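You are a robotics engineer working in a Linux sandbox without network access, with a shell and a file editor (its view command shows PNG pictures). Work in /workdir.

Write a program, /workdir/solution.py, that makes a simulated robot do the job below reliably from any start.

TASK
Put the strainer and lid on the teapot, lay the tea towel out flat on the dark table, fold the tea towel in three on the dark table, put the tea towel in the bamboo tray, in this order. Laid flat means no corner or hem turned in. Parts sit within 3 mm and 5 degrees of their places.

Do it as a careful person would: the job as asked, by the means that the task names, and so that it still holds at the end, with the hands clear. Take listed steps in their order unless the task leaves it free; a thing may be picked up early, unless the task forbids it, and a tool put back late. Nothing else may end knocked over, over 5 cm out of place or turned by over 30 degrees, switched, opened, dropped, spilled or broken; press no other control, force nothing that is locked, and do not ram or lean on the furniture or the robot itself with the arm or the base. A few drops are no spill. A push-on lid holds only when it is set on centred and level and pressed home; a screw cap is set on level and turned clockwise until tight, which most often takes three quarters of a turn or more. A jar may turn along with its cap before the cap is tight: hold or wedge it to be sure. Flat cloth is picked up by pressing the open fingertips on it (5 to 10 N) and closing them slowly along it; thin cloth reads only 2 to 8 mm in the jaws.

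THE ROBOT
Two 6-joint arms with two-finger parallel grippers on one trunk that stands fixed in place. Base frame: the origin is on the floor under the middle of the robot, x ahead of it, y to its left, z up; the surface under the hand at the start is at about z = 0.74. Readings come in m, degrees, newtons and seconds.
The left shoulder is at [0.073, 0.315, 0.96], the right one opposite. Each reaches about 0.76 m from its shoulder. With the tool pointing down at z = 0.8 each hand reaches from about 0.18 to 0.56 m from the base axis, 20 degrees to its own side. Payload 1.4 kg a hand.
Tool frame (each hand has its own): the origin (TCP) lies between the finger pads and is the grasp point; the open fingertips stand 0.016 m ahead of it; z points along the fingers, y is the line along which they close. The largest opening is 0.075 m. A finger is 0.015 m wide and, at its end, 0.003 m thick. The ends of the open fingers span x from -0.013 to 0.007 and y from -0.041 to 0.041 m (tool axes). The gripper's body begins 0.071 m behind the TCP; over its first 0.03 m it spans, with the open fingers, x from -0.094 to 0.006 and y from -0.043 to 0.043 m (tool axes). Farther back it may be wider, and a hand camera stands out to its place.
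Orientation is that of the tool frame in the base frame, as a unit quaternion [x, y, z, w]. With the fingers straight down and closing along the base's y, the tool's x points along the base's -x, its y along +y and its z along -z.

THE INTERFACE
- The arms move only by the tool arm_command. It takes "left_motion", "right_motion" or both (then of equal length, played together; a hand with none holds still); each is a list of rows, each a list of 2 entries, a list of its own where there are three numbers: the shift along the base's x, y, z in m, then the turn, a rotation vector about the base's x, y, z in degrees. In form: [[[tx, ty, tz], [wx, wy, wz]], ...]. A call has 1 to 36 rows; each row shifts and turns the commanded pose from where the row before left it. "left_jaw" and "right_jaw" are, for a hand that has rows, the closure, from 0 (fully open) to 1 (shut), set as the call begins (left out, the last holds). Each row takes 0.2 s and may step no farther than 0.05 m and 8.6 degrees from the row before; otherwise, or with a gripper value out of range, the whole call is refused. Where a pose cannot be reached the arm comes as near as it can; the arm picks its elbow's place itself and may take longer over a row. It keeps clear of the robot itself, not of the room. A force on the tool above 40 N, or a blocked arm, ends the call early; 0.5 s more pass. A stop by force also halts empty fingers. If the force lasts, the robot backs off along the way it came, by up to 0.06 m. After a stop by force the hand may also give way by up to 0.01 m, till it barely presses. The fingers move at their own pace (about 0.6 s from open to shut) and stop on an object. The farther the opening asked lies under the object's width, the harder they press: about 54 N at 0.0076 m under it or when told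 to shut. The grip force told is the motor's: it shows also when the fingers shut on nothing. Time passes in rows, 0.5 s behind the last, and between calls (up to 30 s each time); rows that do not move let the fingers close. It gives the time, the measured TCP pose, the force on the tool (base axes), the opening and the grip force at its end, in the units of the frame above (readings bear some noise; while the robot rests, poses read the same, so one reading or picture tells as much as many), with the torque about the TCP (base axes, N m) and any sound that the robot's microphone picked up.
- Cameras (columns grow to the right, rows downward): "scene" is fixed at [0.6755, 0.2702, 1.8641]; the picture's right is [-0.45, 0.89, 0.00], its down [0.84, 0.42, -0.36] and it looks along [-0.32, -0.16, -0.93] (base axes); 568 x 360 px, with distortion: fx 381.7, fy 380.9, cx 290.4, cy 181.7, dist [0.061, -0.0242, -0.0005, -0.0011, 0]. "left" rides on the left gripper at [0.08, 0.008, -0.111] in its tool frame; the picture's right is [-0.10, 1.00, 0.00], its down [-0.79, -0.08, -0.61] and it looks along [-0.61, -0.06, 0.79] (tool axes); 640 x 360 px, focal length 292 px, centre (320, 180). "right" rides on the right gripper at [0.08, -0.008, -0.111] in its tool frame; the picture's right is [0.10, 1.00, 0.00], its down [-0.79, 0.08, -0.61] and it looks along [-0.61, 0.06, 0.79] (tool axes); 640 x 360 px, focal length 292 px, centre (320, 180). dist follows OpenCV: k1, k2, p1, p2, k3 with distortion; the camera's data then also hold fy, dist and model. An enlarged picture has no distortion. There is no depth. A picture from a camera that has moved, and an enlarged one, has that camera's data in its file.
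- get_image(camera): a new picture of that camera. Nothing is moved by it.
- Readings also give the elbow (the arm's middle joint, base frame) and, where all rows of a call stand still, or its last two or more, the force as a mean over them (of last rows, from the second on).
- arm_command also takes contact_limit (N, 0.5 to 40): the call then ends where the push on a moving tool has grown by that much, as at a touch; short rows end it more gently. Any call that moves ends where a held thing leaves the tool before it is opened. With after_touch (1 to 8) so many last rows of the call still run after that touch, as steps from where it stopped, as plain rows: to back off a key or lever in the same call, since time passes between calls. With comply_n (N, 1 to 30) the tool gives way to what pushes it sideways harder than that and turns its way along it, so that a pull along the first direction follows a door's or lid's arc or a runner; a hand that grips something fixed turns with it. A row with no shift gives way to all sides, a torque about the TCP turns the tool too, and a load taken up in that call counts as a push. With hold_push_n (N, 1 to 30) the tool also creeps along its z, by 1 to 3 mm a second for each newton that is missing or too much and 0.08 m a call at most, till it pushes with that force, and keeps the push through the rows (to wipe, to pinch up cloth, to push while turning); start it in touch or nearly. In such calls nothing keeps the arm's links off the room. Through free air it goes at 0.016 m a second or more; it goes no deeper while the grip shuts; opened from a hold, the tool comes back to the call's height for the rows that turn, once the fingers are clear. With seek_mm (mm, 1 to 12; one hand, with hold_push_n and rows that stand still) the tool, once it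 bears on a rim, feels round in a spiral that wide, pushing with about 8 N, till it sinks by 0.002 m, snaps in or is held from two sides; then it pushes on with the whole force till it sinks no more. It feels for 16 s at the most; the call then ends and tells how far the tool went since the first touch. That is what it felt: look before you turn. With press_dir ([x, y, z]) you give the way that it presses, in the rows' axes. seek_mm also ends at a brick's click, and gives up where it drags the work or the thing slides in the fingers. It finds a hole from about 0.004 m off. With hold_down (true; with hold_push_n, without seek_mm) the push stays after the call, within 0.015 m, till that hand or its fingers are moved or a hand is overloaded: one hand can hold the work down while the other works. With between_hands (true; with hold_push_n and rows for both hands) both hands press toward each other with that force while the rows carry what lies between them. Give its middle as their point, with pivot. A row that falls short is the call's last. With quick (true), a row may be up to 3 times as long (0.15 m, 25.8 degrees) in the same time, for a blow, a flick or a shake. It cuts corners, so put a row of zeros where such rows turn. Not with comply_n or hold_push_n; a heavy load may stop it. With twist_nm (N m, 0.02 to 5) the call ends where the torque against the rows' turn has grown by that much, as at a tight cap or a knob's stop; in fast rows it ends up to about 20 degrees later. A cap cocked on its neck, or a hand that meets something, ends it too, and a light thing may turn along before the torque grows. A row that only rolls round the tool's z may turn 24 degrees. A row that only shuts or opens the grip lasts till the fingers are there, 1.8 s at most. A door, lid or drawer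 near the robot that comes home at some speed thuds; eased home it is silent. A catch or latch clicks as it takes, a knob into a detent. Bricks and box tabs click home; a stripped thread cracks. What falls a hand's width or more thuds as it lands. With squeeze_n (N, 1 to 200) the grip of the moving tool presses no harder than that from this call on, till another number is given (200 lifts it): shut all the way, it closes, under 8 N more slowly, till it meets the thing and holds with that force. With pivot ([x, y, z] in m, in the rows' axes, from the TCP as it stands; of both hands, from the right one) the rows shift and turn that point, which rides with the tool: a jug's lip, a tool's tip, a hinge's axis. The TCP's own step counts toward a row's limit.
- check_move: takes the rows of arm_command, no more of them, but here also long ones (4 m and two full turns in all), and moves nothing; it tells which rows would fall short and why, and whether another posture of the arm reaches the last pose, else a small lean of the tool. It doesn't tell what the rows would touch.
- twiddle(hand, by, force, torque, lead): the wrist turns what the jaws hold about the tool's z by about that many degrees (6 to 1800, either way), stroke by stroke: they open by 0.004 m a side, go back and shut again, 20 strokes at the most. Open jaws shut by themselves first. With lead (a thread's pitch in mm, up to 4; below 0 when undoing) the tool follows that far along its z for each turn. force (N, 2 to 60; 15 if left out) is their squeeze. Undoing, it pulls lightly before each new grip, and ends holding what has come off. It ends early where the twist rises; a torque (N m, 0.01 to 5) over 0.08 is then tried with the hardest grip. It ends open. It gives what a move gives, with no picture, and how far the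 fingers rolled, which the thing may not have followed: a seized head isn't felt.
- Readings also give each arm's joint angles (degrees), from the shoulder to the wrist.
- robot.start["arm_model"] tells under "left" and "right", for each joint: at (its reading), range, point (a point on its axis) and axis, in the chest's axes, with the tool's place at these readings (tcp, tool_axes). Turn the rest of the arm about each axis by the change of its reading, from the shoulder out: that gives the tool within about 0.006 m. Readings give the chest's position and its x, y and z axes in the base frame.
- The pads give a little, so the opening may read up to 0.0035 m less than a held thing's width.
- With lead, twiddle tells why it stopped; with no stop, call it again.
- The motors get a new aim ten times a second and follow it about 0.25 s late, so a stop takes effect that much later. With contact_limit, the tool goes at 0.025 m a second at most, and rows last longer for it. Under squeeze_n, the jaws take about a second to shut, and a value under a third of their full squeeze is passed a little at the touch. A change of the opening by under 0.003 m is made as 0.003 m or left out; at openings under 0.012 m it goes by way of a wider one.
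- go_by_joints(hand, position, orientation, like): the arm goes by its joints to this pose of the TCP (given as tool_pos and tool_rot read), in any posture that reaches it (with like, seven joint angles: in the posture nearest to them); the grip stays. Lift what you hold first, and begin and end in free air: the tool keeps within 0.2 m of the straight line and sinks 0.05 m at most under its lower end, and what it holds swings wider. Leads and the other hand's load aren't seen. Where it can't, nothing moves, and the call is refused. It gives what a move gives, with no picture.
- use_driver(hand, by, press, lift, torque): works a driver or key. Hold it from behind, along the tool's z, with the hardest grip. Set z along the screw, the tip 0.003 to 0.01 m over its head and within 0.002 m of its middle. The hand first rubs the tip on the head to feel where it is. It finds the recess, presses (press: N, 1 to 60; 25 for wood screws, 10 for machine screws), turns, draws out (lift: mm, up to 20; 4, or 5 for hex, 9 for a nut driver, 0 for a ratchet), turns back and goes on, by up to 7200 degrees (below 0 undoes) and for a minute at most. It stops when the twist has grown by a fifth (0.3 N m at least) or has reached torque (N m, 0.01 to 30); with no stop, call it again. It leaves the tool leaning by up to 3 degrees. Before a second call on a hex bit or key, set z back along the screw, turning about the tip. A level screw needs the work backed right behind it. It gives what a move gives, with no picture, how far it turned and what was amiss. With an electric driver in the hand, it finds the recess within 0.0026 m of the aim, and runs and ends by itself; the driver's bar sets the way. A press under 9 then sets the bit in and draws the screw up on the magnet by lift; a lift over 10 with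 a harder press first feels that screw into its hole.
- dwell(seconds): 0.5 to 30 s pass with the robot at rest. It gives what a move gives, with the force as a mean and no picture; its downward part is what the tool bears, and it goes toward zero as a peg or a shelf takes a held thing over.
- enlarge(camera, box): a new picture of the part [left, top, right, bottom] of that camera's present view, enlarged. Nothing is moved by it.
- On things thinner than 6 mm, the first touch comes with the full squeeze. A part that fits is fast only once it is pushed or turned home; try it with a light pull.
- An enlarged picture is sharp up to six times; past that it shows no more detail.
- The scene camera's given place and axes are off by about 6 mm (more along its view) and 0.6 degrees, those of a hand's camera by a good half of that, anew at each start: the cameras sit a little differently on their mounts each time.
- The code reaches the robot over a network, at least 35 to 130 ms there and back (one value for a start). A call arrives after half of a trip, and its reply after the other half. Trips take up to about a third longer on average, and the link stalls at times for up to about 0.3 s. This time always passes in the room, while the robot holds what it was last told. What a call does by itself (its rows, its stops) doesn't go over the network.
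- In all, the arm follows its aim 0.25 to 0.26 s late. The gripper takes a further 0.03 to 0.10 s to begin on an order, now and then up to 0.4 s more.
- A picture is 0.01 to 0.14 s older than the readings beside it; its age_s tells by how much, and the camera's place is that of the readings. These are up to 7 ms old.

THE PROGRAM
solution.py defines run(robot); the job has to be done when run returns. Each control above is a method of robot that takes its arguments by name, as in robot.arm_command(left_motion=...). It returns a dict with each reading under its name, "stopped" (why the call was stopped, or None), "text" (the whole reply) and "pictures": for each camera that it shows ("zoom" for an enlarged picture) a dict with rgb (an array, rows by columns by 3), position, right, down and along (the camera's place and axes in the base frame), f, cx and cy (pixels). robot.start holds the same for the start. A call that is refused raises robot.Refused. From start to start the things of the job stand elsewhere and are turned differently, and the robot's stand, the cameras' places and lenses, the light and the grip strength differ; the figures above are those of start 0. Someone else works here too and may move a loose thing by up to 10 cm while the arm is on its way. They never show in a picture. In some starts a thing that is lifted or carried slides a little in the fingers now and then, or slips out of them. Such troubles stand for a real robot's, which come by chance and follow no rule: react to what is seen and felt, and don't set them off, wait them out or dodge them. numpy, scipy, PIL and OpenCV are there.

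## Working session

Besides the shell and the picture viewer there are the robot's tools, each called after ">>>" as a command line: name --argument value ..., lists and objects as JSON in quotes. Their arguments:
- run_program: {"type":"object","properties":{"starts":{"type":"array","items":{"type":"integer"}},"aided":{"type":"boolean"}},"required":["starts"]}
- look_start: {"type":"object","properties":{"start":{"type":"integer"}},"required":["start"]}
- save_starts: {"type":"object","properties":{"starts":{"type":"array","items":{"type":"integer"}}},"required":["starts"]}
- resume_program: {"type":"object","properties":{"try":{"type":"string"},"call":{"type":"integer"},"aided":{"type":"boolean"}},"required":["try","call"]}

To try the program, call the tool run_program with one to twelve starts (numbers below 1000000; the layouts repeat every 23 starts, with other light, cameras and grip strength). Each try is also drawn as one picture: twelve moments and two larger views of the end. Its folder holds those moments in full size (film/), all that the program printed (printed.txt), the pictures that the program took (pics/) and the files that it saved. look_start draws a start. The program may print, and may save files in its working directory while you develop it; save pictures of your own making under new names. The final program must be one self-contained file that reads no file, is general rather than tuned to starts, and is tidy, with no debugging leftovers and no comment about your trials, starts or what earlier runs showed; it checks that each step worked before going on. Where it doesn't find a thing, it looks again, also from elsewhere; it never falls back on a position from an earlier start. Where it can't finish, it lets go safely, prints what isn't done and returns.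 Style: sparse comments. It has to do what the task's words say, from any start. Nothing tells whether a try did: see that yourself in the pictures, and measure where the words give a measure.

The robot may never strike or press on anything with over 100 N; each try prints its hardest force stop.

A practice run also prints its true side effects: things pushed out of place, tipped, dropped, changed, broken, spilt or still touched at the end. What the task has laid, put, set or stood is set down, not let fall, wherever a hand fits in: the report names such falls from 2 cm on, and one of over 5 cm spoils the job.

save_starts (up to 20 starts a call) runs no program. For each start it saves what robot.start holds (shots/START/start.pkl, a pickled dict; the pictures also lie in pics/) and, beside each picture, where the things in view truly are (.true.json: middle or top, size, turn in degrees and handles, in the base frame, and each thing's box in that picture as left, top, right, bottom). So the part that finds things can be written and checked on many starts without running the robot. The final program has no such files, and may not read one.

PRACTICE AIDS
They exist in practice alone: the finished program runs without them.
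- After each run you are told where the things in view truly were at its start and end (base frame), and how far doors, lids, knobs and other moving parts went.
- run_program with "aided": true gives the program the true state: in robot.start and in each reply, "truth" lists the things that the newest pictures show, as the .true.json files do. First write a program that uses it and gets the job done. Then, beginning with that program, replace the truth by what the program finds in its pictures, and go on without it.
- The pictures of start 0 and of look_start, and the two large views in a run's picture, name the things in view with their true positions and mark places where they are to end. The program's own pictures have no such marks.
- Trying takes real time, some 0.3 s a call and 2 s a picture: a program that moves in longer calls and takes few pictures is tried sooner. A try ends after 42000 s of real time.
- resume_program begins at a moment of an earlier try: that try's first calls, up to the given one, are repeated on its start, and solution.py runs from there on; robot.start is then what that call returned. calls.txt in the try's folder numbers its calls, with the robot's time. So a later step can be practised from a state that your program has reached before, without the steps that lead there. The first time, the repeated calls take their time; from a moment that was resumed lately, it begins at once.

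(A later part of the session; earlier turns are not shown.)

```bash
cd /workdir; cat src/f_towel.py
```

```text
class Towel:
    """Spreads, folds and stows the towel."""

    STEPS = "lay the tea towel out flat", "fold the tea towel in three", "put the tea towel in the tray"
    HOVER = TABLE + 0.12
    RUN = 0.44
    THIRD = 0.133
    OPEN = 0.112
    # Ways to pinch: how far in, the angle between the fingers' line and the way in, and the closure to begin with.
    FLAT = (0.015, 90, 0.5), (0.017, 65, 0.5), (0.014, 45, 0.5), (0.017, 90, 0.3)
    BUNCHED = (0.015, 90, 0.5), (0.027, 90, 0.4), (0.012, 0, 0.5), (0.02, 60, 0.3)
    # The worth of a hem of cloth folded from corner to corner: by whether it is a short one, and by its layer.
    HEMS = {(True, 1): 1.6, (True, -1): 0.2, (False, 1): 0.35, (False, -1): 0.03}

    def __init__(self, rig, room, planner):
        self.rig, self.room, self.planner = rig, room, planner
        self.grips, self.corners, self.missed, self.done = {}, {}, [], []
        self.stage = self.scoops = self.flaws = 0
        self.hung, self.luck = np.zeros(2), np.random.default_rng(1)

    def find(self):
        """The towel as it lies, with the hands out of the way; it looks again with them elsewhere."""
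        for way in range(3):
            self.planner.park(way=way)
            if shape := self.look():
                return shape
        raise Failure("the tea towel is not to be seen")

    def look(self):
        whole = self.rig.look("scene")
        if not self.grips:
            self.room.survey(whole)
        grid = Grid([0.05, -0.9], [0.95, 0.9], 0.004)
        blue = whole.sample(Colours(whole.rgb, 0.6).blue.astype(np.float32), grid.points()) > 0.5
        parts = blobs(morph(morph(blue, cv2.MORPH_CLOSE, 5), cv2.MORPH_OPEN, 2), 200)
        if not parts:
            return None
        cells = grid.place(np.argwhere(morph(parts[0], cv2.MORPH_DILATE, 10)))
        view = self.rig.close_up("scene", on_cloth(cells))
        shape = Shape(view, Grid(cells.min(0), cells.max(0), 0.001))
        if shape.area < 0.005:
            return None
        cut = shape.outline[~view.shows(on_cloth(shape.outline), 3)]
        if len(cut) < 5 or self.grips:
            return shape
        shared = on_cloth(shape.about(cut[len(cut) // 2], 0.07)[::7])
        return Shape(widened(view, self.peek(cut), shared), Grid(cells.min(0) - 0.07, cells.max(0) + 0.07, 0.001))

    def peek(self, places):
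        """A hand's picture of what lies round places at the edge of the scene camera's view."""
        hand = min(HANDS, key=lambda h: self.reach(h, places.mean(0)))
        out = places.mean(0) - self.rig.arms[hand].base
        radius, lean = np.interp(norm(out), [0.2, 0.47, 0.7], [0.22, 0.27, 0.48]), np.interp(norm(out), [0.3, 0.47], [0, 18])
        self.planner.travel({hand: self.rig.polar(hand, SIDE[hand] * bearing(out), radius, 0.98, lean)}, jaws={hand: 0})
        self.rig.sight(hand)
        return self.rig.close_up(hand, on_cloth(np.concatenate([places + 0.1 * heading(a) for a in range(0, 360, 45)])))

    def ways(self, pick, hand):
        """Ways for a hand to pinch its corner: a place, the line along which the fingers close, and their closure."""
        c = pick[hand]
        side = np.sign(left_of(c.inward) @ (pick[OTHER[hand]].tip - c.tip)) if len(pick) == 2 else 1
        return [(c.tip + inset * c.inward, heading(bearing(c.inward) + side * angle), closure)
                for inset, angle, closure in (self.FLAT if c.flat else self.BUNCHED)]

    def press(self, spots, rots):
        """Sets open fingertips on the cloth and leans on them; returns the hands that got there."""
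        rig = self.rig

        def pose(h, z):
            floor = TABLE + 0.006 * (self.room.off_tray(spots[h][0]) < 0)
            return at(spots[h][0], floor + z) - TIP * rots[h][:, 2], rots[h]

        def pressed(h):
            pos, rot = pose(h, -0.006)
            return pos - rig.arms[h].give(pos, rot, 6 * UP), rot

        rig.move({h: [pose(h, 0.022)] for h in spots}, step=0.04, jaws={h: spot[2] for h, spot in spots.items()})
        rig.settle(spots)
        hands = [h for h in spots if norm(rig.tip(h)[:2] - spots[h][0]) < 0.015]
        if hands and rig.move({h: [pose(h, 0), pressed(h)] for h in hands}, step=0.008) and len(hands) == 2:
            for h in hands:
                rig.move({h: [pressed(h)]}, step=0.008)
        return hands

    def pinch(self, pick):
        """Pinches the cloth up at each hand's corner, trying its ways in turn; lets go if one hand has no luck."""
        rig, spots, down = self.rig, {}, False
        self.corners, rounds = pick, list(zip(*(self.ways(pick, h) for h in pick)))
        for tries in rounds:
            hands = [h for h in pick if h not in self.grips]
            spots.update({h: way for h, way in zip(pick, tries) if h in hands})
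            rots, cost = self.planner.grips(spots)
            if cost > 12:
                continue
            if down:
                rig.move({h: [(rig.pos(h) + 0.015 * UP, rig.rot(h))] for h in hands}, step=0.04)
            elif self.planner.travel({h: (at(spots[h][0], self.HOVER), rots[h]) for h in hands}, jaws={h: spots[h][2] for h in hands}):
                for h in hands:
                    rig.sight(h)
            else:
                break
            down = True
            if hands := self.press({h: spots[h] for h in hands}, rots):
                rig.jaws(dict.fromkeys(hands, 1), rows=2)
            least = 0.0008 if tries is rounds[-1] else 0.00135
            self.grips.update({h: rots[h] for h in hands if rig.width(h) >= least and rig.squeeze(h) > 4.5})
            if len(self.grips) == len(pick):
                self.missed = []
                return True
        self.missed += [c.tip for h, c in pick.items() if h not in self.grips]
        if down:
            self.grips = rots
            self.release()
        return False

    def holds(self):
        return not self.rig.slipped & set(self.grips)

    def release(self):
        hands, self.grips = list(self.grips), {}
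        self.rig.jaws(dict.fromkeys(hands, 0.3))
        self.rig.settle(hands)
        self.rig.shift({h: 0.02 * UP - 0.035 * self.rig.rot(h)[:, 2] for h in hands}, step=0.025)

    def carry(self, tips, ends, **options):
        """Takes the held cloth along a path, going on after a stop unless it has slipped."""
        for _ in range(3):
            stopped = self.planner.follow(tips, ends, **options)
            if not self.holds():
                raise Mishap
            gaps = np.max([norm(np.array(points) - self.rig.tip(h)) for h, points in tips.items()], 0)
            if not stopped or gaps[-1] < 0.02:
                return
            tips = {h: points[min(gaps.argmin() + 1, len(points) - 1):] for h, points in tips.items()}
        if gaps[-1] > 0.05:
            raise Mishap

    def put_down(self):
        """Lays down whatever is still held: where it was taken if it is hardly lifted, trailed out if it hangs from one hand."""
        rig = self.rig
        lost = [h for h in self.grips if h in rig.slipped]
        if lost:
            rig.jaws(dict.fromkeys(lost, 0.3))
        self.grips = {h: rot for h, rot in self.grips.items() if h not in lost}
        low = all(rig.tip(h)[2] < TABLE + 0.14 for h in self.grips)
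        if lost and not low:
            self.planner.park(lost)
            with contextlib.suppress(Mishap):
                self.trail_out(*self.grips)
        if self.grips and low:
            self.planner.follow({h: [at(rig.tip(h), TABLE + 0.025)] for h in self.grips}, self.grips, step=0.03)
        elif self.grips and self.holds():
            spots = self.plot(list(self.grips), 0.2 * (len(self.grips) - 1), 0.2, 0.2, 0.1, range(-90, 91, 30))[0]
            self.planner.follow({h: [at(p, max(rig.tip(h)[2], TABLE + 0.1)), at(p, TABLE + 0.02)] for h, p in spots.items()}, self.grips)
        if self.grips:
            self.release()

    def stretch(self):
        """Draws the hands apart until the cloth is taut, eases off, and returns its span."""
        rig = self.rig
        rig.settle()
        while self.holds():
            line = rig.tip("left") - rig.tip("right")
            lag = (rig.aim["left"][0] - rig.aim["right"][0] - rig.reading("left")[0] + rig.reading("right")[0]) @ unit(line)
            if lag > 0.026:
                by = unit(line) * (lag - 0.004) / 2
                rig.shift({"left": -by, "right": by})
                rig.settle()
            elif norm(line) < 0.42:
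                if not rig.shift({h: SIDE[h] * 0.018 * unit(line) for h in HANDS}):
                    continue
            else:
                rig.slipped |= {h for h in HANDS if rig.width(h) < 0.0005}
            if self.holds():
                return norm(rig.tip("left") - rig.tip("right"))
        raise Mishap

    def reach(self, hand, spot, most=0.52):
        radius = norm(spot - self.rig.arms[hand].base)
        return (over(radius, most, 0.06) + over(radius, most - 0.2, 0.5) + over(-radius, -0.25, 0.06)
                + over(-spot[..., 0], -0.275, 0.025))

    def access(self, hand, spot, most=0.52):
        """The cost of pinching or letting go at a place; far out the hand leans, and needs room behind it."""
        room, out = self.room, spot - self.rig.arms[hand].base
        behind = spot - unit(out) * np.interp(norm(out), [0.42, 0.56], [0, 0.12])[..., None]
        crowding = over(-room.off_things(spot), -0.07, 0.04) + np.minimum(over(-room.off_things(behind), -0.05, 0.022), 1.5)
        return (self.reach(hand, spot, most) + crowding
                + over(-abs(room.off_tray(spot)), -0.03, 0.025) + over(-room.on_table(spot), -0.02, 0.012))

    def strain(self, pick):
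        """The cost of the hands' turns for a pick, in the easier of two ways."""
        return min(self.planner.grips({h: self.ways(pick, h)[k] for h in pick})[1] + k for k in (0, 2))

    def plot(self, hands, span, run, width, border, angles, extra=None, judge=None, taper=0.0, most=0.52):
        """The best place to lay hanging cloth: the hands' last places, and the way in which it trails."""
        room = self.room
        x, y, angle = np.meshgrid(room.near + np.arange(0.025, 0.56, 0.015), np.arange(-0.6, 0.61, 0.015), list(angles))
        middle, trail = np.c_[x.ravel(), y.ravel()], heading(angle.ravel())
        across = left_of(trail) * np.sign(trail[:, :1])
        spots = {h: middle + SIDE[h] * span / 2 * across for h in hands}
        cost = sum(self.access(h, p, most) + self.reach(h, p + trail * run, 0.7) for h, p in spots.items())
        for spot, radius, _ in room.solids():
            a, b = dot(spot - middle, trail), dot(spot - middle, across)
            gap = np.hypot(np.maximum(abs(a - run / 2) - run / 2, 0), np.maximum(abs(b) - width / 2, 0)) - radius
            cost = cost + over(-gap, -0.04, 0.025)
        keep = np.argsort(cost)[:8000]
        spots, trail = {h: p[keep] for h, p in spots.items()}, trail[keep]
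        cover = [(a * run, b * (width - 2 * a * taper)) for a in np.linspace(0, 1, 9) for b in np.linspace(-0.5, 0.5, 5)]
        cloth = middle[keep, None] + np.array(cover) @ np.stack([trail, across[keep]], 1)
        cost = cost[keep] + over(-room.on_table(cloth).min(1), -border, 0.015) + (extra(spots, trail, room.off_tray(cloth)) if extra else 0)
        least = np.inf
        for k in np.argsort(cost)[np.arange(24) ** 2 // 2]:
            place = {h: p[k] for h, p in spots.items()}, trail[k]
            if cost[k] < least and (total := cost[k] + (judge(*place) if judge else 0)) < least:
                least, best = total, place
        return best

    def flat_plot(self, span):
        """The place for laying the towel flat, away from the robot, by a short hem."""
        def extra(spots, trail, tray):
            wall = over(spots["left"][:, 0], self.room.far - 0.065, 0.02) + over(spots["right"][:, 0], self.room.far - 0.05, 0.012)
            return ((1 + trail[:, 0]) / 0.04 + over(-tray.min(1), -0.035, 0.02) + wall
                    + sum(self.reach(h, p + self.RUN * trail) + 0.5 * self.access(h, p + 0.39 * trail) for h, p in spots.items()))

        def judge(spots, trail):
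            return self.headroom(spots, trail)[0] + self.fit(spots, trail, self.RUN, 0.425)

        return self.plot(HANDS, span, 0.4, 0.3, 0.025, range(156, 205, 4), extra, judge, most=0.7)

    def fit(self, spots, trail, along, height):
        """The cost of holding a short hem at a point over the trail."""
        tips = {h: at(p + along * trail, TABLE + height) for h, p in spots.items()}
        return sum(self.planner.choices(h, tips[h], tool(bearing(-trail) + SIDE[h] * 45, 20), tips[OTHER[h]])[2].min() for h in HANDS)

    def headroom(self, spots, trail):
        """The cost of letting go of a short hem at the far places, and the lowest height at which the hands fit in."""
        return min((self.fit(spots, trail, 0, z) + 70 * (z - 0.04), z) for z in (0.04, 0.055, 0.07))

    def interim_plot(self, span, run, start, border, angles, hems, taper=0.0):
        """A place where short hems, given by their ends along and to the left of the trail, are easy to take next."""
        def picks(spots, trail, hem):
            middle = (spots["left"] + spots["right"]) / 2
            a, b = (middle + p * trail + q * left_of(trail) for p, q in hem)
            along = unit(b - a)
            square = left_of(along) * np.sign(dot(left_of(along), middle + trail * run / 2 - a))[..., None]
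            return [{h: Corner(a, unit(square + along), 1, True), OTHER[h]: Corner(b, unit(square - along), 1, True)} for h in HANDS]

        def burden(pick):
            return sum(self.access(h, c.tip) + over(-self.planner.off_arm(h, c.tip, pick[OTHER[h]].tip), -0.23, 0.03)
                       for h, c in pick.items())

        def extra(spots, trail, tray):
            costs = [np.min([burden(pick) for pick in picks(spots, trail, hem)], 0) for hem in hems]
            far = sum(over(norm(p + start * trail - self.rig.arms[h].base), 0.72, 0.02) for h, p in spots.items())
            return np.min(costs, 0) + 0.5 * np.minimum(np.max(costs, 0), 6) + (tray < 0).mean(1) + far

        def judge(spots, trail):
            return self.strain(min((pick for hem in hems for pick in picks(spots, trail, hem)), key=burden))

        return self.plot(HANDS, span, run, span + 0.03, border, angles, extra, judge, taper)

    def turned(self, inward):
        """The hands' turns that keep each pinch as it was made when the way into the cloth changes."""
        return {h: turn([0, 0, bearing(inward[h]) - bearing(self.corners[h].inward)]) @ rot for h, rot in self.grips.items()}

    def pitched(self, way, lean):
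        """The same for cloth that leads one way from all hands, with the fingers leaning that way."""
        return {h: turn(at(-lean * left_of(way), 0)) @ rot for h, rot in self.turned(dict.fromkeys(self.grips, way)).items()}

    def sweep(self, spots, trail, way, ends, **options):
        """Carries the cloth through points given by distance along the trail and height."""
< truncated lines 275-296 >
...       self.sweep(spots, trail, [(self.RUN, 0.425)], ends, ease=3)
        way = np.array([(0.91, 0.385), (0.63, 0.29), (0.31, 0.185), (0.11, 0.095), (0, self.headroom(spots, trail)[1])]) * [self.RUN, 1]
        self.sweep(spots, trail, way, ends, step=0.04, ease=3)
        self.release()

    def lay_end(self, span):
        """Lays the hem that hangs free where both hands can take it from behind, and the rest in pleats."""
        spots, trail = self.interim_plot(span, 0.21, 0.31, 0.025, range(-40, 41, 8), [((0.21, 0.145), (0.21, -0.145))])
        ends = self.turned({h: trail - SIDE[h] * left_of(trail) for h in HANDS})
        self.sweep(spots, trail, [(0.31, 0.43)], ends, ease=5)
        way = [(0.24, 0.37), (0.09, 0.3), (0, 0.26), (0.01, 0.19), (0.11, 0.11), (0.06, 0.06), (0, 0.02)]
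        self.sweep(spots, trail, way, ends, step=0.04, ease=2)
        self.release()

    def lay_peaks(self, span, top):
        """Lays the towel folded from corner to corner; top is the side of the upper layer's short hem, or 0 if that isn't known."""
        hems = [((0, s * span / 2), (0.22, s * (span / 2 - 0.15))) for s in (1, -1) if s != -top]
        angles = [*range(-40, 41, 10)] + [*range(140, 221, 10)] * abs(top)
        spots, trail = self.interim_plot(span, 0.26, 0.34, 0.015, angles, hems, 0.15)
        self.lay(spots, trail, 0.23, 0.11, self.turned({h: spots[OTHER[h]] - spots[h] for h in HANDS}))

    def trail_out(self, hand):
        """Hangs the towel by one corner and trails it out on the table."""
        def extra(spots, trail, tray):
            tail = spots[hand] + trail * 0.48
            return self.access(OTHER[hand], tail) + self.reach(hand, tail, 0.61) + 0.5 * (tray < 0).mean(1)

        spots, trail = self.plot([hand], 0, 0.55, 0.2, 0.05, -SIDE[hand] * np.arange(45, 136, 15), extra)
        ends, tip, self.hung = self.turned({hand: trail}), self.rig.tip(hand), spots[hand]
        start = spots[hand] + trail * 0.55
        self.carry({hand: [at(tip, max(tip[2], TABLE + 0.15)), at((tip[:2] + start) / 2, TABLE + 0.45)]}, ends)
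        self.lay(spots, trail, 0.47, 0.08, ends)

    def spread(self, behind, top):
        """Hangs the towel between the two held corners, feels which they are, and lays it down."""
        apart = min(norm(self.corners["left"].tip - self.corners["right"].tip) - 0.05, 0.38)
        spots, trail = self.flat_plot(min(apart, 0.27))
        ends = self.turned({h: (trail if behind else -trail) + SIDE[h] * left_of(trail) for h in HANDS})
        ends = {h: turn(at(40 * behind * left_of(trail), 0)) @ rot for h, rot in ends.items()}
        along = self.RUN if behind and all(c.flat for c in self.corners.values()) else 0.33
        span = self.hang((spots["left"] + spots["right"]) / 2 + along * trail, trail, apart, ends)
        if span < 0.33 and behind:
            self.lay_flat(span, ends)
        elif span < 0.33:
            self.lay_end(span)
        elif span < 0.415:
            hems = [((0, s * span / 2), (0.27, s * span / 2)) for s in (1, -1)]
            spots, trail = self.interim_plot(span, 0.37, 0.37, 0.06, range(-50, 51, 10), hems)
            self.lay(spots, trail, 0.29, 0.08, self.turned({h: trail - SIDE[h] * left_of(trail) for h in HANDS}), 0.025)
        else:
            self.lay_peaks(span, top)

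    def worth(self, shape, a, b):
        """How much hanging the towel between a left and a right corner should open it."""
        apart, trust = norm(a.tip - b.tip), a.trust * b.trust
        if a.layer or b.layer:
            return 0 if a.layer and b.layer else trust * self.HEMS[apart < 0.33, a.layer + b.layer]
        behind = shape.behind(a, b)
        astride = np.interp(min((behind > 0.02).sum(), (behind < -0.02).sum()) * shape.grid.cell ** 2, [0.0003, 0.0015], [0, 1])
        crumpled = np.interp(shape.area, [0.048, 0.058], [1, 0])
        if apart > 0.44 or any(c.layer for c in shape.corners):
            return trust * (0.3 + 0.4 * max(crumpled, astride * (shape.area < 0.09))) * (1, 1.7, 1.3)[shape.top_side(a, b)]
        if apart > 0.33:
            _, _, length, width = shape.box()
            twisted = astride * (shape.area < min(0.064, 0.8 * length * width))
            return max(trust, 0.35 * crumpled * (apart > 0.93 * length)) * (0.1 + 0.65 * max(crumpled, twisted))
        if not (0.245 < apart < 0.32 and (shape.area > 0.108 or shape.hemmed(a, b))):
            short = np.interp(apart, [0.19, 0.245, 0.25], [0.4 * crumpled, crumpled, 1])
            return 0.8 * trust * short * (1 - 0.7 * astride * (1 - crumpled)) * (0.5 if shape.area > 0.095 else 1)
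        if a.flat and b.flat:
            return 3.0 if behind.mean() > 0 else 1.6
        return 0.5 if shape.area > 0.095 else 1.5 * min(trust / 0.7, 1) * (1 if shape.twist(*((b, a) if a.flat else (a, b))) < 42 else 0.2)

    def options(self, shape):
        """Corners for one hand or for both, with their worth; a flaw that outlasts a second lay calls for a fresh start."""
        afresh = shape.area > self.OPEN and self.flaws % 2
        corners = [c for c in shape.corners if c.trust > 0.6 or shape.area < 0.085]
        if shape.area > 0.07 and not any(c.layer for c in corners):
            corners += [c for c in shape.box_corners() if all(norm(c.tip - d.tip) > 0.03 for d in corners)]
        extent = norm(shape.hull - shape.middle).max()
        for h in HANDS:
            edge = shape.outline[self.access(h, shape.outline).argmin()]
            for c in corners + [Corner(edge, unit(shape.about(edge, 0.04).mean(0) - edge), 0, False)]:
                worth = (0.14 + 0.2 * abs(c.layer)) * c.trust + 0.18 * (norm(c.tip - shape.middle) / extent) ** 2
                yield worth * np.interp(shape.area, [0.035, 0.06], [1, 0.2]) * (0.4 if norm(c.tip - self.hung) < 0.06 else 1), {h: c}
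        for a, b in itertools.permutations(corners, 2):
            if shape.area > 0.027 and norm(a.tip - b.tip) > 0.18 and a.tip[1] > b.tip[1] - 0.08 and not afresh:
                yield self.worth(shape, a, b), {"left": a, "right": b}

    @staticmethod
    def kind(shape, pick):
        """One corner, or two that span a short hem (taken from before or behind), a long hem or a diagonal."""
        size = int(np.digitize(norm(np.ptp([c.tip for c in pick.values()], axis=0)), [0.1, 0.33, 0.44]))
        return size, size == 1 and bool(shape.behind(*pick.values()).mean() > 0)

    def choose(self, shape):
        """The most promising corners; a kind of step that was just repeated counts for less."""
        def merit(worth, pick):
            repeats = len(list(itertools.takewhile(self.kind(shape, pick).__eq__, self.done[::-1])))
            burden = sum(0.2 * self.access(h, c.tip + 0.015 * c.inward) + 0.7 * sum(norm(c.tip - p) < 0.04 for p in self.missed)
                         for h, c in pick.items())
            return np.log(worth + 1e-4) - 0.5 * repeats - burden + self.luck.normal(0, 0.07)

        most, best = -np.inf, None
        for value, pick in sorted(((merit(*option), option[1]) for option in self.options(shape)), key=lambda o: -o[0]):
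            if value > most and (value := value - (self.strain(pick) / 8) ** 2) > most:
                most, best = value, pick
        return best

    def open_up(self, shape):
        pick = self.choose(shape)
        if not self.pinch(pick):
            return
        self.done.append(self.kind(shape, pick))
        self.flaws += shape.area > self.OPEN
        if len(pick) == 1:
            self.trail_out(*pick)
        else:
            self.spread(self.done[-1][1], shape.top_side(*pick.values()))

    def fold(self, shape):
        """Lifts the near hem and lays the towel back and forth in three layers, a finger's room from the tray."""
        room, axis, corners = self.room, shape.box()[1], shape.near_corners()
        if not self.pinch(corners):
            return False
        half = norm(corners["left"].tip - corners["right"].tip) / 2 - 0.014
        middle = (corners["left"].tip + corners["right"].tip) / 2 + 0.011 * axis
        middle = middle + axis * (max(room.near, 0.25) + 0.02 - middle[0])
        spare = room.off_things(middle + 0.146 * left_of(axis) + np.linspace(0, 0.2, 9)[:, None] * axis).min() - 0.03
        middle = middle + left_of(axis) * np.clip(min((0.045 - room.off_tray(shape.outline).min()) / 0.6, spare), 0, 0.05)
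        self.sweep({h: middle + SIDE[h] * half * left_of(axis) for h in HANDS}, axis, [(0.01, 0.06), (0, 0.245)], self.grips, step=0.035)
        shape = self.look()
        if shape is None:
            raise Mishap
        far, across = shape.far_hem(axis)
        if abs(across @ axis) > 0.3 or norm(far - middle - 0.235 * axis) > 0.09:
            raise Mishap
        hem = {h: far + SIDE[h] * half * across for h in HANDS}
        way = [(self.THIRD - 0.01, 0.255), (-0.02, 0.115), (0.02, 0.1), (self.THIRD - 0.04, 0.045), (self.THIRD - 0.011, 0.018)]
        self.sweep(hem, left_of(across), way, self.grips, step=0.03)
        self.release()
        return True

    def lies_ready(self, shape):
        """Whether flat cloth lies free on the table, with its near hem within reach of both hands."""
        room = self.room
        free = min(room.on_table(shape.hull).min() + 0.008, room.off_tray(shape.outline).min(), room.off_things(shape.outline).min())
        return free > 0 and shape.box()[1][0] > 0.9 and len(self.missed) < 3 and self.strain(shape.near_corners()) < 8

    def folded(self, shape):
        """Whether the cloth is a rectangle of a third of its size, with the weave on top in order."""
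        _, axis, length, width = shape.box()
        square = shape.area > (0.82 if self.scoops else 0.87) * length * width
        return 0.265 < length < 0.325 and 0.122 < width < 0.168 and square and shape.threads(axis).real > 0.27

    def stowed(self, shape):
        return self.folded(shape) and self.room.off_tray(shape.hull).max() < 0.002

    def nudge(self, spot, way, distance):
        """Presses on the folded towel and slides it along."""
        spots = {"right": (spot, left_of(way), 0.3)}
        rots = self.planner.grips(spots)[0]
        if self.planner.travel({"right": (at(spot, self.HOVER), rots["right"])}, jaws={"right": 0.3}):
            self.grips = rots
            if self.press(spots, rots):
                self.rig.shift({"right": at((distance + 0.006) * way, 0)}, step=0.008)
            self.release()

    def scoop(self, end, axis, gap):
        """Slides a finger of the right hand under an end of the folded towel, and pinches; whether it holds all layers."""
        rig, hand = self.rig, "right"
        level, end = tool(bearing(axis) - 90), end + left_of(axis) * (0.005, 0, -0.01)[self.scoops % 3]
        back, tilt = np.interp(gap, [0.015, 0.03], [0.007, 0.014]), np.interp(gap, [0.02, 0.052], [20, 45])
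        depth = 0.022

        def pose(along, z, tilt, force=0):
            rot = turn(at(-tilt * left_of(axis), 0)) @ level
            pos = at(end + along * axis, TABLE + z) + rot @ [0, 0.0255 * np.sign(rot[2, 1]), -TIP]
            return pos - rig.arms[hand].give(pos, rot, force * UP), rot

        pos, rot = pose(-back, 0.09, tilt)
        if not self.planner.travel({hand: (pos + TIP * rot[:, 2], rot)}, jaws={hand: 0.4}):
            return False
        rig.sight(hand)
        rig.move({hand: [pose(-back, 0.026, tilt)]}, step=0.04)
        rig.settle([hand])
        rig.move({hand: [pose(-back, 0, tilt), pose(-back, -0.006, tilt, 1)]}, step=0.008)
        held_back = rig.reading(hand)[0][2] - rig.aim[hand][0][2]
        low = -0.006 - np.clip(0.007 - held_back, 0, 0.006)
        under = [pose(-back, low, tilt, 1), pose(0, low, max(tilt, 35), 1), pose(depth, low, 45, 1)]
        rig.move({hand: under}, step=0.005, swing=4, hold_push_n=1, press_dir=[0, 0, -1])
        # Nearly upright, the finger stays on the table as the jaws shut, so the lowest layer can't get away.
        rig.move({hand: [pose(depth, low, 9, 3), pose(depth, low, 9, 6)]}, step=0.008, swing=5)
        rig.jaws({hand: 1}, rows=2)
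        self.grips, self.corners = {hand: level}, {hand: Corner(end, axis, 1, False)}
        if 3.8 - 0.15 * self.scoops < 1000 * rig.width(hand) < 5.7 + 0.5 * self.scoops:
            return True
        rig.move({hand: [pose(depth, 0.002, 9)]})
        self.slide_out(axis, depth, 0.6)
        return False

    def slide_out(self, axis, distance, closure):
        """Opens the right hand and draws its finger out from under the cloth."""
        self.grips = {}
        self.rig.jaws({"right": closure})
        self.rig.settle(["right"])
        self.rig.shift({"right": at(-distance * axis, 0.004)}, step=0.01)
        self.rig.shift({"right": 0.05 * UP})

    def stow(self, shape):
        """Hangs the folded towel by one end and lays it along the tray."""
        room, (middle, axis, length, _) = self.room, shape.box()
        axis, self.scoops = axis * np.sign(axis[1]), self.scoops + 1
        end = middle - axis * length / 2
        gap = min(room.off_tray(end), room.off_things(end) - 0.07)
        spare = [d for d in np.arange(0.01, 0.055 - gap, 0.005) if room.off_things(shape.outline + d * axis).min() > 0.008]
        if gap < 0.025 and spare:
            return self.nudge(middle + 0.06 * axis, axis, spare[-1])
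        if gap < 0.014 or not self.scoop(end, axis, gap):
            return
        centre, trail, _ = room.tray
        top, spots = end + 0.09 * axis + [0.03, 0], {"right": centre - 0.1 * trail}
        self.sweep({"right": end}, axis, [(0.03, 0.08), (0.07, 0.2)], self.pitched(axis, 15), step=0.035)
        self.rig.settle(["right"])
        self.carry({"right": [at(top, TABLE + 0.33)]}, self.pitched(unit(top - self.rig.arms["right"].base), 45), step=0.035)
        self.sweep(spots, trail, [(0.32, 0.305)], self.pitched(trail, 45))
        self.rig.call("dwell", seconds=0.8)
        way = [(0.32, 0.26), (0.24, 0.205), (0.12, 0.11), (0.04, 0.035), (0, 0.008)]
        self.sweep(spots, trail, way, self.pitched(trail, 0), step=0.03)
        self.slide_out(trail, 0.02, 0.7)

    def finish(self, seconds):
        """Does whichever step the towel's state calls for, until it lies folded in the tray."""
        end = self.rig.state["t"] + seconds
        while self.rig.state["t"] < end:
            shape = self.find()
            try:
                if self.stage == 2 and self.stowed(shape):
                    self.stage = 3
                    return
                if self.stage == 2 and self.folded(shape) and self.scoops < 8 and self.room.off_tray(shape.middle) > 0:
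                    self.stow(shape)
                elif shape.flat() and self.lies_ready(shape):
                    self.stage, self.scoops, self.flaws = 1, 0, 0
                    self.stage += self.fold(shape)
                else:
                    self.stage = 0
                    self.open_up(shape)
            except Mishap:
                self.put_down()
        raise Failure("the tea towel has taken too long")
```

```bash
cd /workdir; cat src/a_base.py src/c_rig.py src/z_run.py
```

```text
"""Closes the teapot, then spreads, folds and stows the tea towel."""
import collections
import contextlib
import copy
import functools
import itertools

import cv2
import numpy as np
from scipy import linalg, ndimage, optimize
from scipy.spatial.transform import Rotation, Slerp

HANDS = ("left", "right")
OTHER = {"left": "right", "right": "left"}
SIDE = {"left": 1, "right": -1}
UP = np.array([0.0, 0.0, 1.0])
TIP = 0.016
TABLE = 0.74


class Failure(Exception):
    """A step can't be finished."""


class Mishap(Exception):
    """A move went wrong; the step can be tried again."""


def unit(v):
    v = np.asarray(v, float)
    return v / (np.linalg.norm(v, axis=-1, keepdims=True) + 1e-12)


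def norm(v):
    return np.linalg.norm(v, axis=-1)


def dot(a, b):
    return (a * b).sum(-1)


def left_of(v):
    return np.stack([-v[..., 1], v[..., 0]], -1)


def at(xy, z):
    return np.array([xy[0], xy[1], z], float)


def on_cloth(points):
    return np.c_[points, np.full(len(points), TABLE + 0.003)]


def heading(deg):
    return np.stack([np.cos(np.radians(deg)), np.sin(np.radians(deg))], -1)


def bearing(v):
    return float(np.degrees(np.arctan2(v[1], v[0])))


def over(value, limit, scale):
    """A cost that is zero up to the limit and one a scale beyond it."""
    return (np.maximum(0, (value - limit) / scale)) ** 2


def wrap(deg):
    return (deg + 180.0) % 360.0 - 180.0


def turn(rotvec_deg):
    return Rotation.from_rotvec(rotvec_deg, degrees=True).as_matrix()


def turn_of(matrix):
    return Rotation.from_matrix(matrix).as_rotvec(degrees=True)


def tool(yaw=0.0, lean=0.0, roll=0.0):
    """Fingers down, leaning toward the heading yaw, closing across it."""
    return turn([0, 0, yaw]) @ turn([0, 180 - lean, 0]) @ turn([roll, 0, 0])


def tilted(tilt, yaw):
    return at(np.sin(np.radians(tilt)) * heading(yaw), np.cos(np.radians(tilt)))


class View:
    """A picture and the pinhole camera that took it."""

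    def __init__(self, pic):
        self.rgb = np.ascontiguousarray(pic["rgb"], np.uint8)
        self.pos = np.array(pic["position"], float)
        u, _, vt = np.linalg.svd(np.column_stack([pic["right"], pic["down"], pic["along"]]))
        self.rot = u @ vt
        self.f = np.array([pic["f"], pic.get("fy", pic["f"])], float)
        self.c = np.array([pic["cx"], pic["cy"]], float) - 0.5
        if "dist" in pic:
            k = np.array([[self.f[0], 0, self.c[0]], [0, self.f[1], self.c[1]], [0, 0, 1]])
            self.rgb = cv2.undistort(self.rgb, k, np.array(pic["dist"], float))

    def pixel(self, p):
        q = (np.asarray(p, float) - self.pos) @ self.rot
        return q[..., :2] / np.maximum(q[..., 2:], 1e-3) * self.f + self.c

    def shows(self, p, margin):
        px = self.pixel(p)
        return ((px > margin) & (px < np.array(self.rgb.shape[1::-1]) - 1 - margin)).all(-1)

    def ray(self, px):
        q = (np.asarray(px, float) - self.c) / self.f
        return np.concatenate([q, np.ones_like(q[..., :1])], -1) @ self.rot.T

    def point(self, px, z):
        d = self.ray(px)
        return self.pos + d * ((z - self.pos[2]) / np.minimum(d[..., 2], -1e-3))[..., None]

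    def sample(self, image, points):
        px = self.pixel(points).astype(np.float32)
        return cv2.remap(image, px[..., 0], px[..., 1], cv2.INTER_LINEAR)

    def moved(self, error, pivot):
        """The same picture from a camera turned (degrees) about pivot and shifted (mm)."""
        view = copy.copy(self)
        r = turn(error[:3])
        view.rot, view.pos = r @ self.rot, pivot + r @ (self.pos - pivot) + error[3:] / 1000
        return view


class Grid:
    """A level raster on the table; rows run along x, columns along y."""

    def __init__(self, low, high, cell):
        self.low, self.cell = np.array(low, float), cell
        self.shape = tuple(np.round((np.array(high) - self.low) / cell).astype(int))

    def points(self, z=TABLE):
        xy = self.place(np.indices(self.shape).transpose(1, 2, 0))
        return np.dstack([xy, np.full(self.shape, z)])

    def place(self, index):
        return self.low + np.asarray(index) * self.cell

    def index(self, p):
        return (np.asarray(p)[..., :2] - self.low) / self.cell

    def read(self, image, p):
        u = self.index(p)
        return ndimage.map_coordinates(image, [u[..., 0].ravel(), u[..., 1].ravel()], order=1).reshape(u.shape[:-1])


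class Arm:
    """Closed-form kinematics, with the dimensions taken from the robot's arm model."""

    STIFFNESS = np.array([80, 80, 80, 20, 20, 20])

    def __init__(self, model, chest):
        p = np.array(model["point"]) + chest
        axis = np.array(model["axis"])
        axes = np.array(model["tool_axes"]).T
        self.base = p[0, :2]
        self.side = np.sign(axis[0, 2])
        self.shoulder = np.array([norm(p[1, :2] - p[0, :2]), p[1, 2]])
        self.upper, self.fore = norm(p[3] - p[1]), norm(p[4] - p[3])
        centre = p[5] + axis[5] * ((p[6] - p[5]) @ axis[5])
        self.link = norm(centre - p[4])
        self.wrist = axes.T @ (centre - np.array(model["tcp"]) - chest)
        bend = np.degrees(np.arccos(unit(p[3] - p[1]) @ unit(p[4] - p[3])))
        self.kink = model["at"][3] - bend
        self.range = np.array(model["range"])[[0, 1, 3, 4, 5, 6]]
        self.range[2, 0] = -180

    def solve(self, pos, rot):
        """For one pose or many: joint angles, the joints' axes and places, and the reach to spare."""
        x, y, z = np.moveaxis(rot, -1, 0)
        w = pos + rot @ self.wrist
        out = unit((w - at(self.base, 0)) * [1, 1, 0])
        across = np.cross(UP, out)
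        pitch = np.arctan2(dot(z, out), z[..., 2]) % (2 * np.pi)

        def pitched(angle):
            return np.sin(angle)[..., None] * out + np.cos(angle)[..., None] * UP

        shoulder = at(self.base, self.shoulder[1]) + out * self.shoulder[0]
        d = w - self.link * pitched(pitch) - shoulder
        c = np.clip((dot(d, d) - self.upper ** 2 - self.fore ** 2) / (2 * self.upper * self.fore), -1, 1)
        bend = np.arccos(c)
        lift = np.arctan2(dot(d, out), d[..., 2]) - np.arctan2(self.fore * np.sin(bend), self.upper + self.fore * c)
        hinge = pitched(pitch - np.pi / 2)
        q = np.degrees(np.stack([self.side * np.arctan2(out[..., 1], out[..., 0]), lift, bend, pitch - lift - bend,
                                 np.arccos(np.clip(-dot(z, across), -1, 1)),
                                 np.arctan2(dot(y, hinge), -dot(x, hinge))], -1))
        q[..., 2:4] += [self.kink, -self.kink]
        axes = np.stack([0 * z + UP, across, across, across, hinge, z], -2)
        foot = 0 * w + at(self.base, 0)
        places = np.stack([foot, shoulder, shoulder + self.upper * pitched(lift), shoulder + d, w, w], -2)
        return q, axes, places, self.upper + self.fore - norm(d)

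    def margin(self, pos, rot):
        """Joint angles, and the room to the nearest joint limit, full stretch or the trunk; 2 mm count as a degree."""
        q, axes, places, slack = self.solve(pos, rot)
        heel = places[..., 4, :] - 0.08 * axes[..., 4, :] + 0.03 * rot[..., 2]
        front = np.min([pos[..., 0] + 0.05, places[..., 4, 0], heel[..., 0] + 0.08], 0)
        slack = np.minimum(slack, 0.018 + front - np.interp(pos[..., 2], [0.8, 0.88], [0.282, 0.2]))
        return q, np.minimum(np.minimum(q - self.range[:, 0], self.range[:, 1] - q).min(-1), slack * 500)

    def give(self, pos, rot, force):
        """How far the soft joints let the fingertips yield to a force on them."""
        _, axes, places, _ = self.solve(pos, rot)
        lever = np.cross(axes, pos + TIP * rot[:, 2] - places)
        return lever.T @ (lever @ force / self.STIFFNESS)


class Rig:
    """The robot, with hand poses and hand pictures in the scene camera's frame."""

    FINGERTIPS = np.array([[0.0055, -0.0404, TIP], [0.0055, 0.0404, TIP]])
    ASIDE = (62, 0.27), (72, 0.36), (10, 0.23)

    def __init__(self, robot):
        self.robot = robot
        self.state, self.latest, self.slipped = None, {}, set()
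        self.take_in(robot.start)
        chest = np.array(robot.start["chest position"])
        self.arms = {h: Arm(robot.start["arm_model"][h], chest) for h in HANDS}
        self.drift = {h: Drift(self.arms[h]) for h in HANDS}
        self.mount = {h: np.zeros(3) for h in HANDS}
        self.first = {name: (View(pic), self.latest.get(name)) for name, pic in robot.start["pictures"].items()}
        self.gains = {name: balance(view, name in HANDS) for name, (view, _) in self.first.items()}
        self.ground = Ground()
        self.aim = {h: self.reading(h) for h in HANDS}

    def take_in(self, reply):
        self.state = reply
        for h in HANDS:
            self.latest[h] = np.array(reply[h + "_tool_pos"]), Rotation.from_quat(reply[h + "_tool_rot"]).as_matrix()

    def call(self, name, **args):
        reply = getattr(self.robot, name)(**args)
        if "left_tool_pos" in reply:
            self.take_in(reply)
        return reply

    def reading(self, hand):
        return self.latest[hand]

    def pose(self, hand):
        pos, rot = self.reading(hand)
        error = self.drift[hand].predict(pos, rot)[0]
        return pos + error[3:] / 1000, turn(error[:3]) @ rot

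    def pos(self, hand):
        return self.pose(hand)[0]

    def tip(self, hand):
        pos, rot = self.pose(hand)
        return pos + TIP * rot[:, 2]

    def rot(self, hand):
        return self.pose(hand)[1]

    def as_read(self, hand, pos, rot):
        error = self.drift[hand].predict(pos, rot)[0]
        return pos - error[3:] / 1000, turn(-error[:3]) @ rot

    def width(self, hand):
        return self.state[hand + "_gripper_width"]

    def squeeze(self, hand):
        return self.state[hand + "_gripper_force"]

    def picture(self, camera, box=None):
        if box is None:
            view = View(self.call("get_image", camera=camera)["pictures"][camera])
        else:
            view = View(self.call("enlarge", camera=camera, box=[int(round(b)) for b in box])["pictures"]["zoom"])
        view.rgb = np.clip(view.rgb * self.gains[camera] + 0.5, 0, 255).astype(np.uint8)
        if camera in HANDS:
            first, (pos, rot) = self.first[camera]
            change = view.rot @ first.rot.T
            self.latest[camera] = view.pos + change @ (pos - first.pos), change @ rot
            view.pos = view.pos + change @ rot @ self.mount[camera]
        return view

    def placed(self, hand, view):
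        pos, rot = self.reading(hand)
        return view.moved(self.drift[hand].predict(pos, rot)[0], pos)

    def look(self, camera, box=None):
        view = self.picture(camera, box)
        return self.placed(camera, view) if camera in HANDS else view

    def close_up(self, camera, points):
        """An enlarged picture that just holds the given points."""
        whole, then = self.first[camera]
        if camera in HANDS:
            pos, rot = self.pose(camera)
            points = then[0] + ((points - pos) @ rot - self.mount[camera]) @ then[1].T
        px = whole.pixel(points).reshape(-1, 2)
        size = np.array(whole.rgb.shape[1::-1])
        half = size / 2 * np.clip((np.ptp(px, axis=0) / size).max(), 1 / 6, 1)
        middle = np.clip((px.min(0) + px.max(0)) / 2, half, size - half)
        return self.look(camera, np.r_[middle - half, middle + half])

    def learn(self, hand, view, pos, rot):
        mean, spread = self.drift[hand].predict(pos, rot)
        if found := self.ground.locate(view, pos, mean, spread * 2):
            self.drift[hand].add(pos, rot, *found)

    def sight(self, hand):
        """A hand picture that also refines where the hand is."""
        view = self.picture(hand)
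        self.learn(hand, view, *self.reading(hand))
        return self.placed(hand, view)

    def fit_mount(self, hand, shots):
        tips = fingertips([view for view, _, _ in shots])
        if tips is None:
            return False
        view, pos, rot = shots[0]

        def residual(shift):
            return np.r_[(view.pixel(pos + (self.FINGERTIPS - shift / 1000) @ rot.T) - tips).ravel(), shift / 4]

        fit = optimize.least_squares(residual, np.zeros(3))
        if abs(fit.fun).max() > 3:
            return False
        self.mount[hand] = self.mount[hand] + fit.x / 1000
        for view, _, rot in shots:
            view.pos = view.pos + rot @ fit.x / 1000
        return True

    def settle(self, hands=HANDS):
        """For hands at rest in free air: the next move starts from where they have got to."""
        self.aim.update({h: self.reading(h) for h in hands})

    def send(self, rows, jaws=None, **options):
        """Plays rows of any number; returns why they were stopped, if they were."""
        self.slipped -= set(jaws or ())
        for first in range(0, len(next(iter(rows.values()))), 36):
            args = {h + "_motion": [[np.round(t, 5).tolist(), np.round(w, 3).tolist()]
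                                    for t, w in r[first:first + 36]] for h, r in rows.items()}
            args.update({h + "_jaw": float(j) for h, j in (jaws or {}).items()})
            reply = self.call("arm_command", **args, **options)
            stopped = reply["stopped"] or ("fell short" if "out of reach" in reply["text"] else None)
            if stopped:
                self.slipped |= {h for h in HANDS if f"({h} hand): the held thing left" in stopped}
                self.settle(rows)
                return stopped
            for h, r in rows.items():
                for t, w in r[first:first + 36]:
                    self.aim[h] = self.aim[h][0] + t, turn(w) @ self.aim[h][1]
        return None

    def move(self, paths, step=0.048, swing=8.4, ease=1, jaws=None, **options):
        """Takes each hand through its poses (position, rotation), the hands in step, gaining and losing speed over ease rows."""
        keys = {h: [self.aim[h]] + [self.as_read(h, *pose) for pose in path] for h, path in paths.items()}
        places = {h: np.array([pos for pos, _ in k]) for h, k in keys.items()}
        turns = {h: Rotation.from_matrix([rot for _, rot in k]) for h, k in keys.items()}
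        legs = np.max([np.maximum(norm(np.diff(places[h], axis=0)) / step,
                                  np.degrees((turns[h][1:] * turns[h][:-1].inv()).magnitude()) / swing) for h in keys], 0)
        clock = np.r_[0, np.cumsum(legs + 1e-6)]
        pace = np.cumsum(np.convolve(np.ones(int(np.ceil(clock[-1]))), np.ones(ease)))
        ticks = np.r_[0, pace / pace[-1] * clock[-1]]
        rows = {}
        for h in keys:
            spots = np.stack([np.interp(ticks, clock, c) for c in places[h].T], 1)
            rots = Slerp(clock, turns[h])(ticks)
            rows[h] = list(zip(np.diff(spots, axis=0), (rots[1:] * rots[:-1].inv()).as_rotvec(degrees=True)))
        return self.send(rows, jaws, **options)

    def shift(self, shifts, step=0.02, **options):
        n = max(1, int(np.ceil(max(norm(by) for by in shifts.values()) / step)))
        return self.send({h: [(np.array(by) / n, np.zeros(3))] * n for h, by in shifts.items()}, **options)

    def jaws(self, closure, rows=1, **options):
        return self.send({h: [(np.zeros(3), np.zeros(3))] * rows for h in closure}, closure, **options)

    def polar(self, hand, angle, radius, z, lean=0.0):
        """A pose by its bearing (outward is positive) and distance from the arm's foot."""
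        yaw = angle if hand == "left" else -angle
        return at(self.arms[hand].base + radius * heading(yaw), z), tool(yaw, lean)

    def rise(self, way=0):
        """Takes both hands aside, above anything on the table, to one of several places."""
        self.move({h: [self.polar(h, *self.ASIDE[way % 3], 0.98)] for h in HANDS})

    def calibrate(self):
        """Finds each hand camera's place from its fingertips, and each hand's from the table's grain."""
        for x in (0.35, 0.6):
            for y in (-0.35, 0.0, 0.35):
                self.ground.add(self.close_up("scene", Grid([x - 0.14, y - 0.18], [x + 0.28, y + 0.36], 0.02).points()[:15, :19]))
        shots = {h: [] for h in HANDS}
        for angle, radius, z in ((10, 0.3, 0.97), (-10, 0.36, 0.93), (-25, 0.42, 0.9)):
            self.move({h: [self.polar(h, angle, radius, z)] for h in HANDS}, jaws=dict.fromkeys(HANDS, 0))
            for h in HANDS:
                shots[h].append((self.picture(h), *self.reading(h)))
        for h in HANDS:
            self.fit_mount(h, shots[h])
            for shot in shots[h]:
                self.learn(h, *shot)


def look_round(rig, room):
    """Surveys the table, with the hands in other places until the teapot and the tray are both seen."""
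    for way in range(6):
        rig.rise(way)
        room.survey(rig.look("scene"))
        if room.pot is not None and room.tray is not None:
            return
    raise Failure("the teapot or the tray is not to be seen")


def run(robot):
    rig, room = Rig(robot), Room()
    planner = Planner(rig, room)
    teapot, towel = Teapot(rig, room, planner), Towel(rig, room, planner)
    try:
        look_round(rig, room)
        rig.calibrate()
        teapot.close()
        towel.finish(3000)
        if not teapot.still_closed():
            teapot.close()
            planner.park()
        print("Done: the teapot is closed and the folded tea towel lies in the tray.")
    except (Failure, Mishap, robot.Refused) as reason:
        with contextlib.suppress(Mishap, robot.Refused):
            teapot.put_down()
            towel.put_down()
        undone = [f"put the {part.name} on the teapot" for part in teapot.PARTS if part.name not in teapot.placed]
        print(f"Stopped: {str(reason) or 'a move went wrong'}. Not done:", "; ".join(undone + list(towel.STEPS[towel.stage:])))
```

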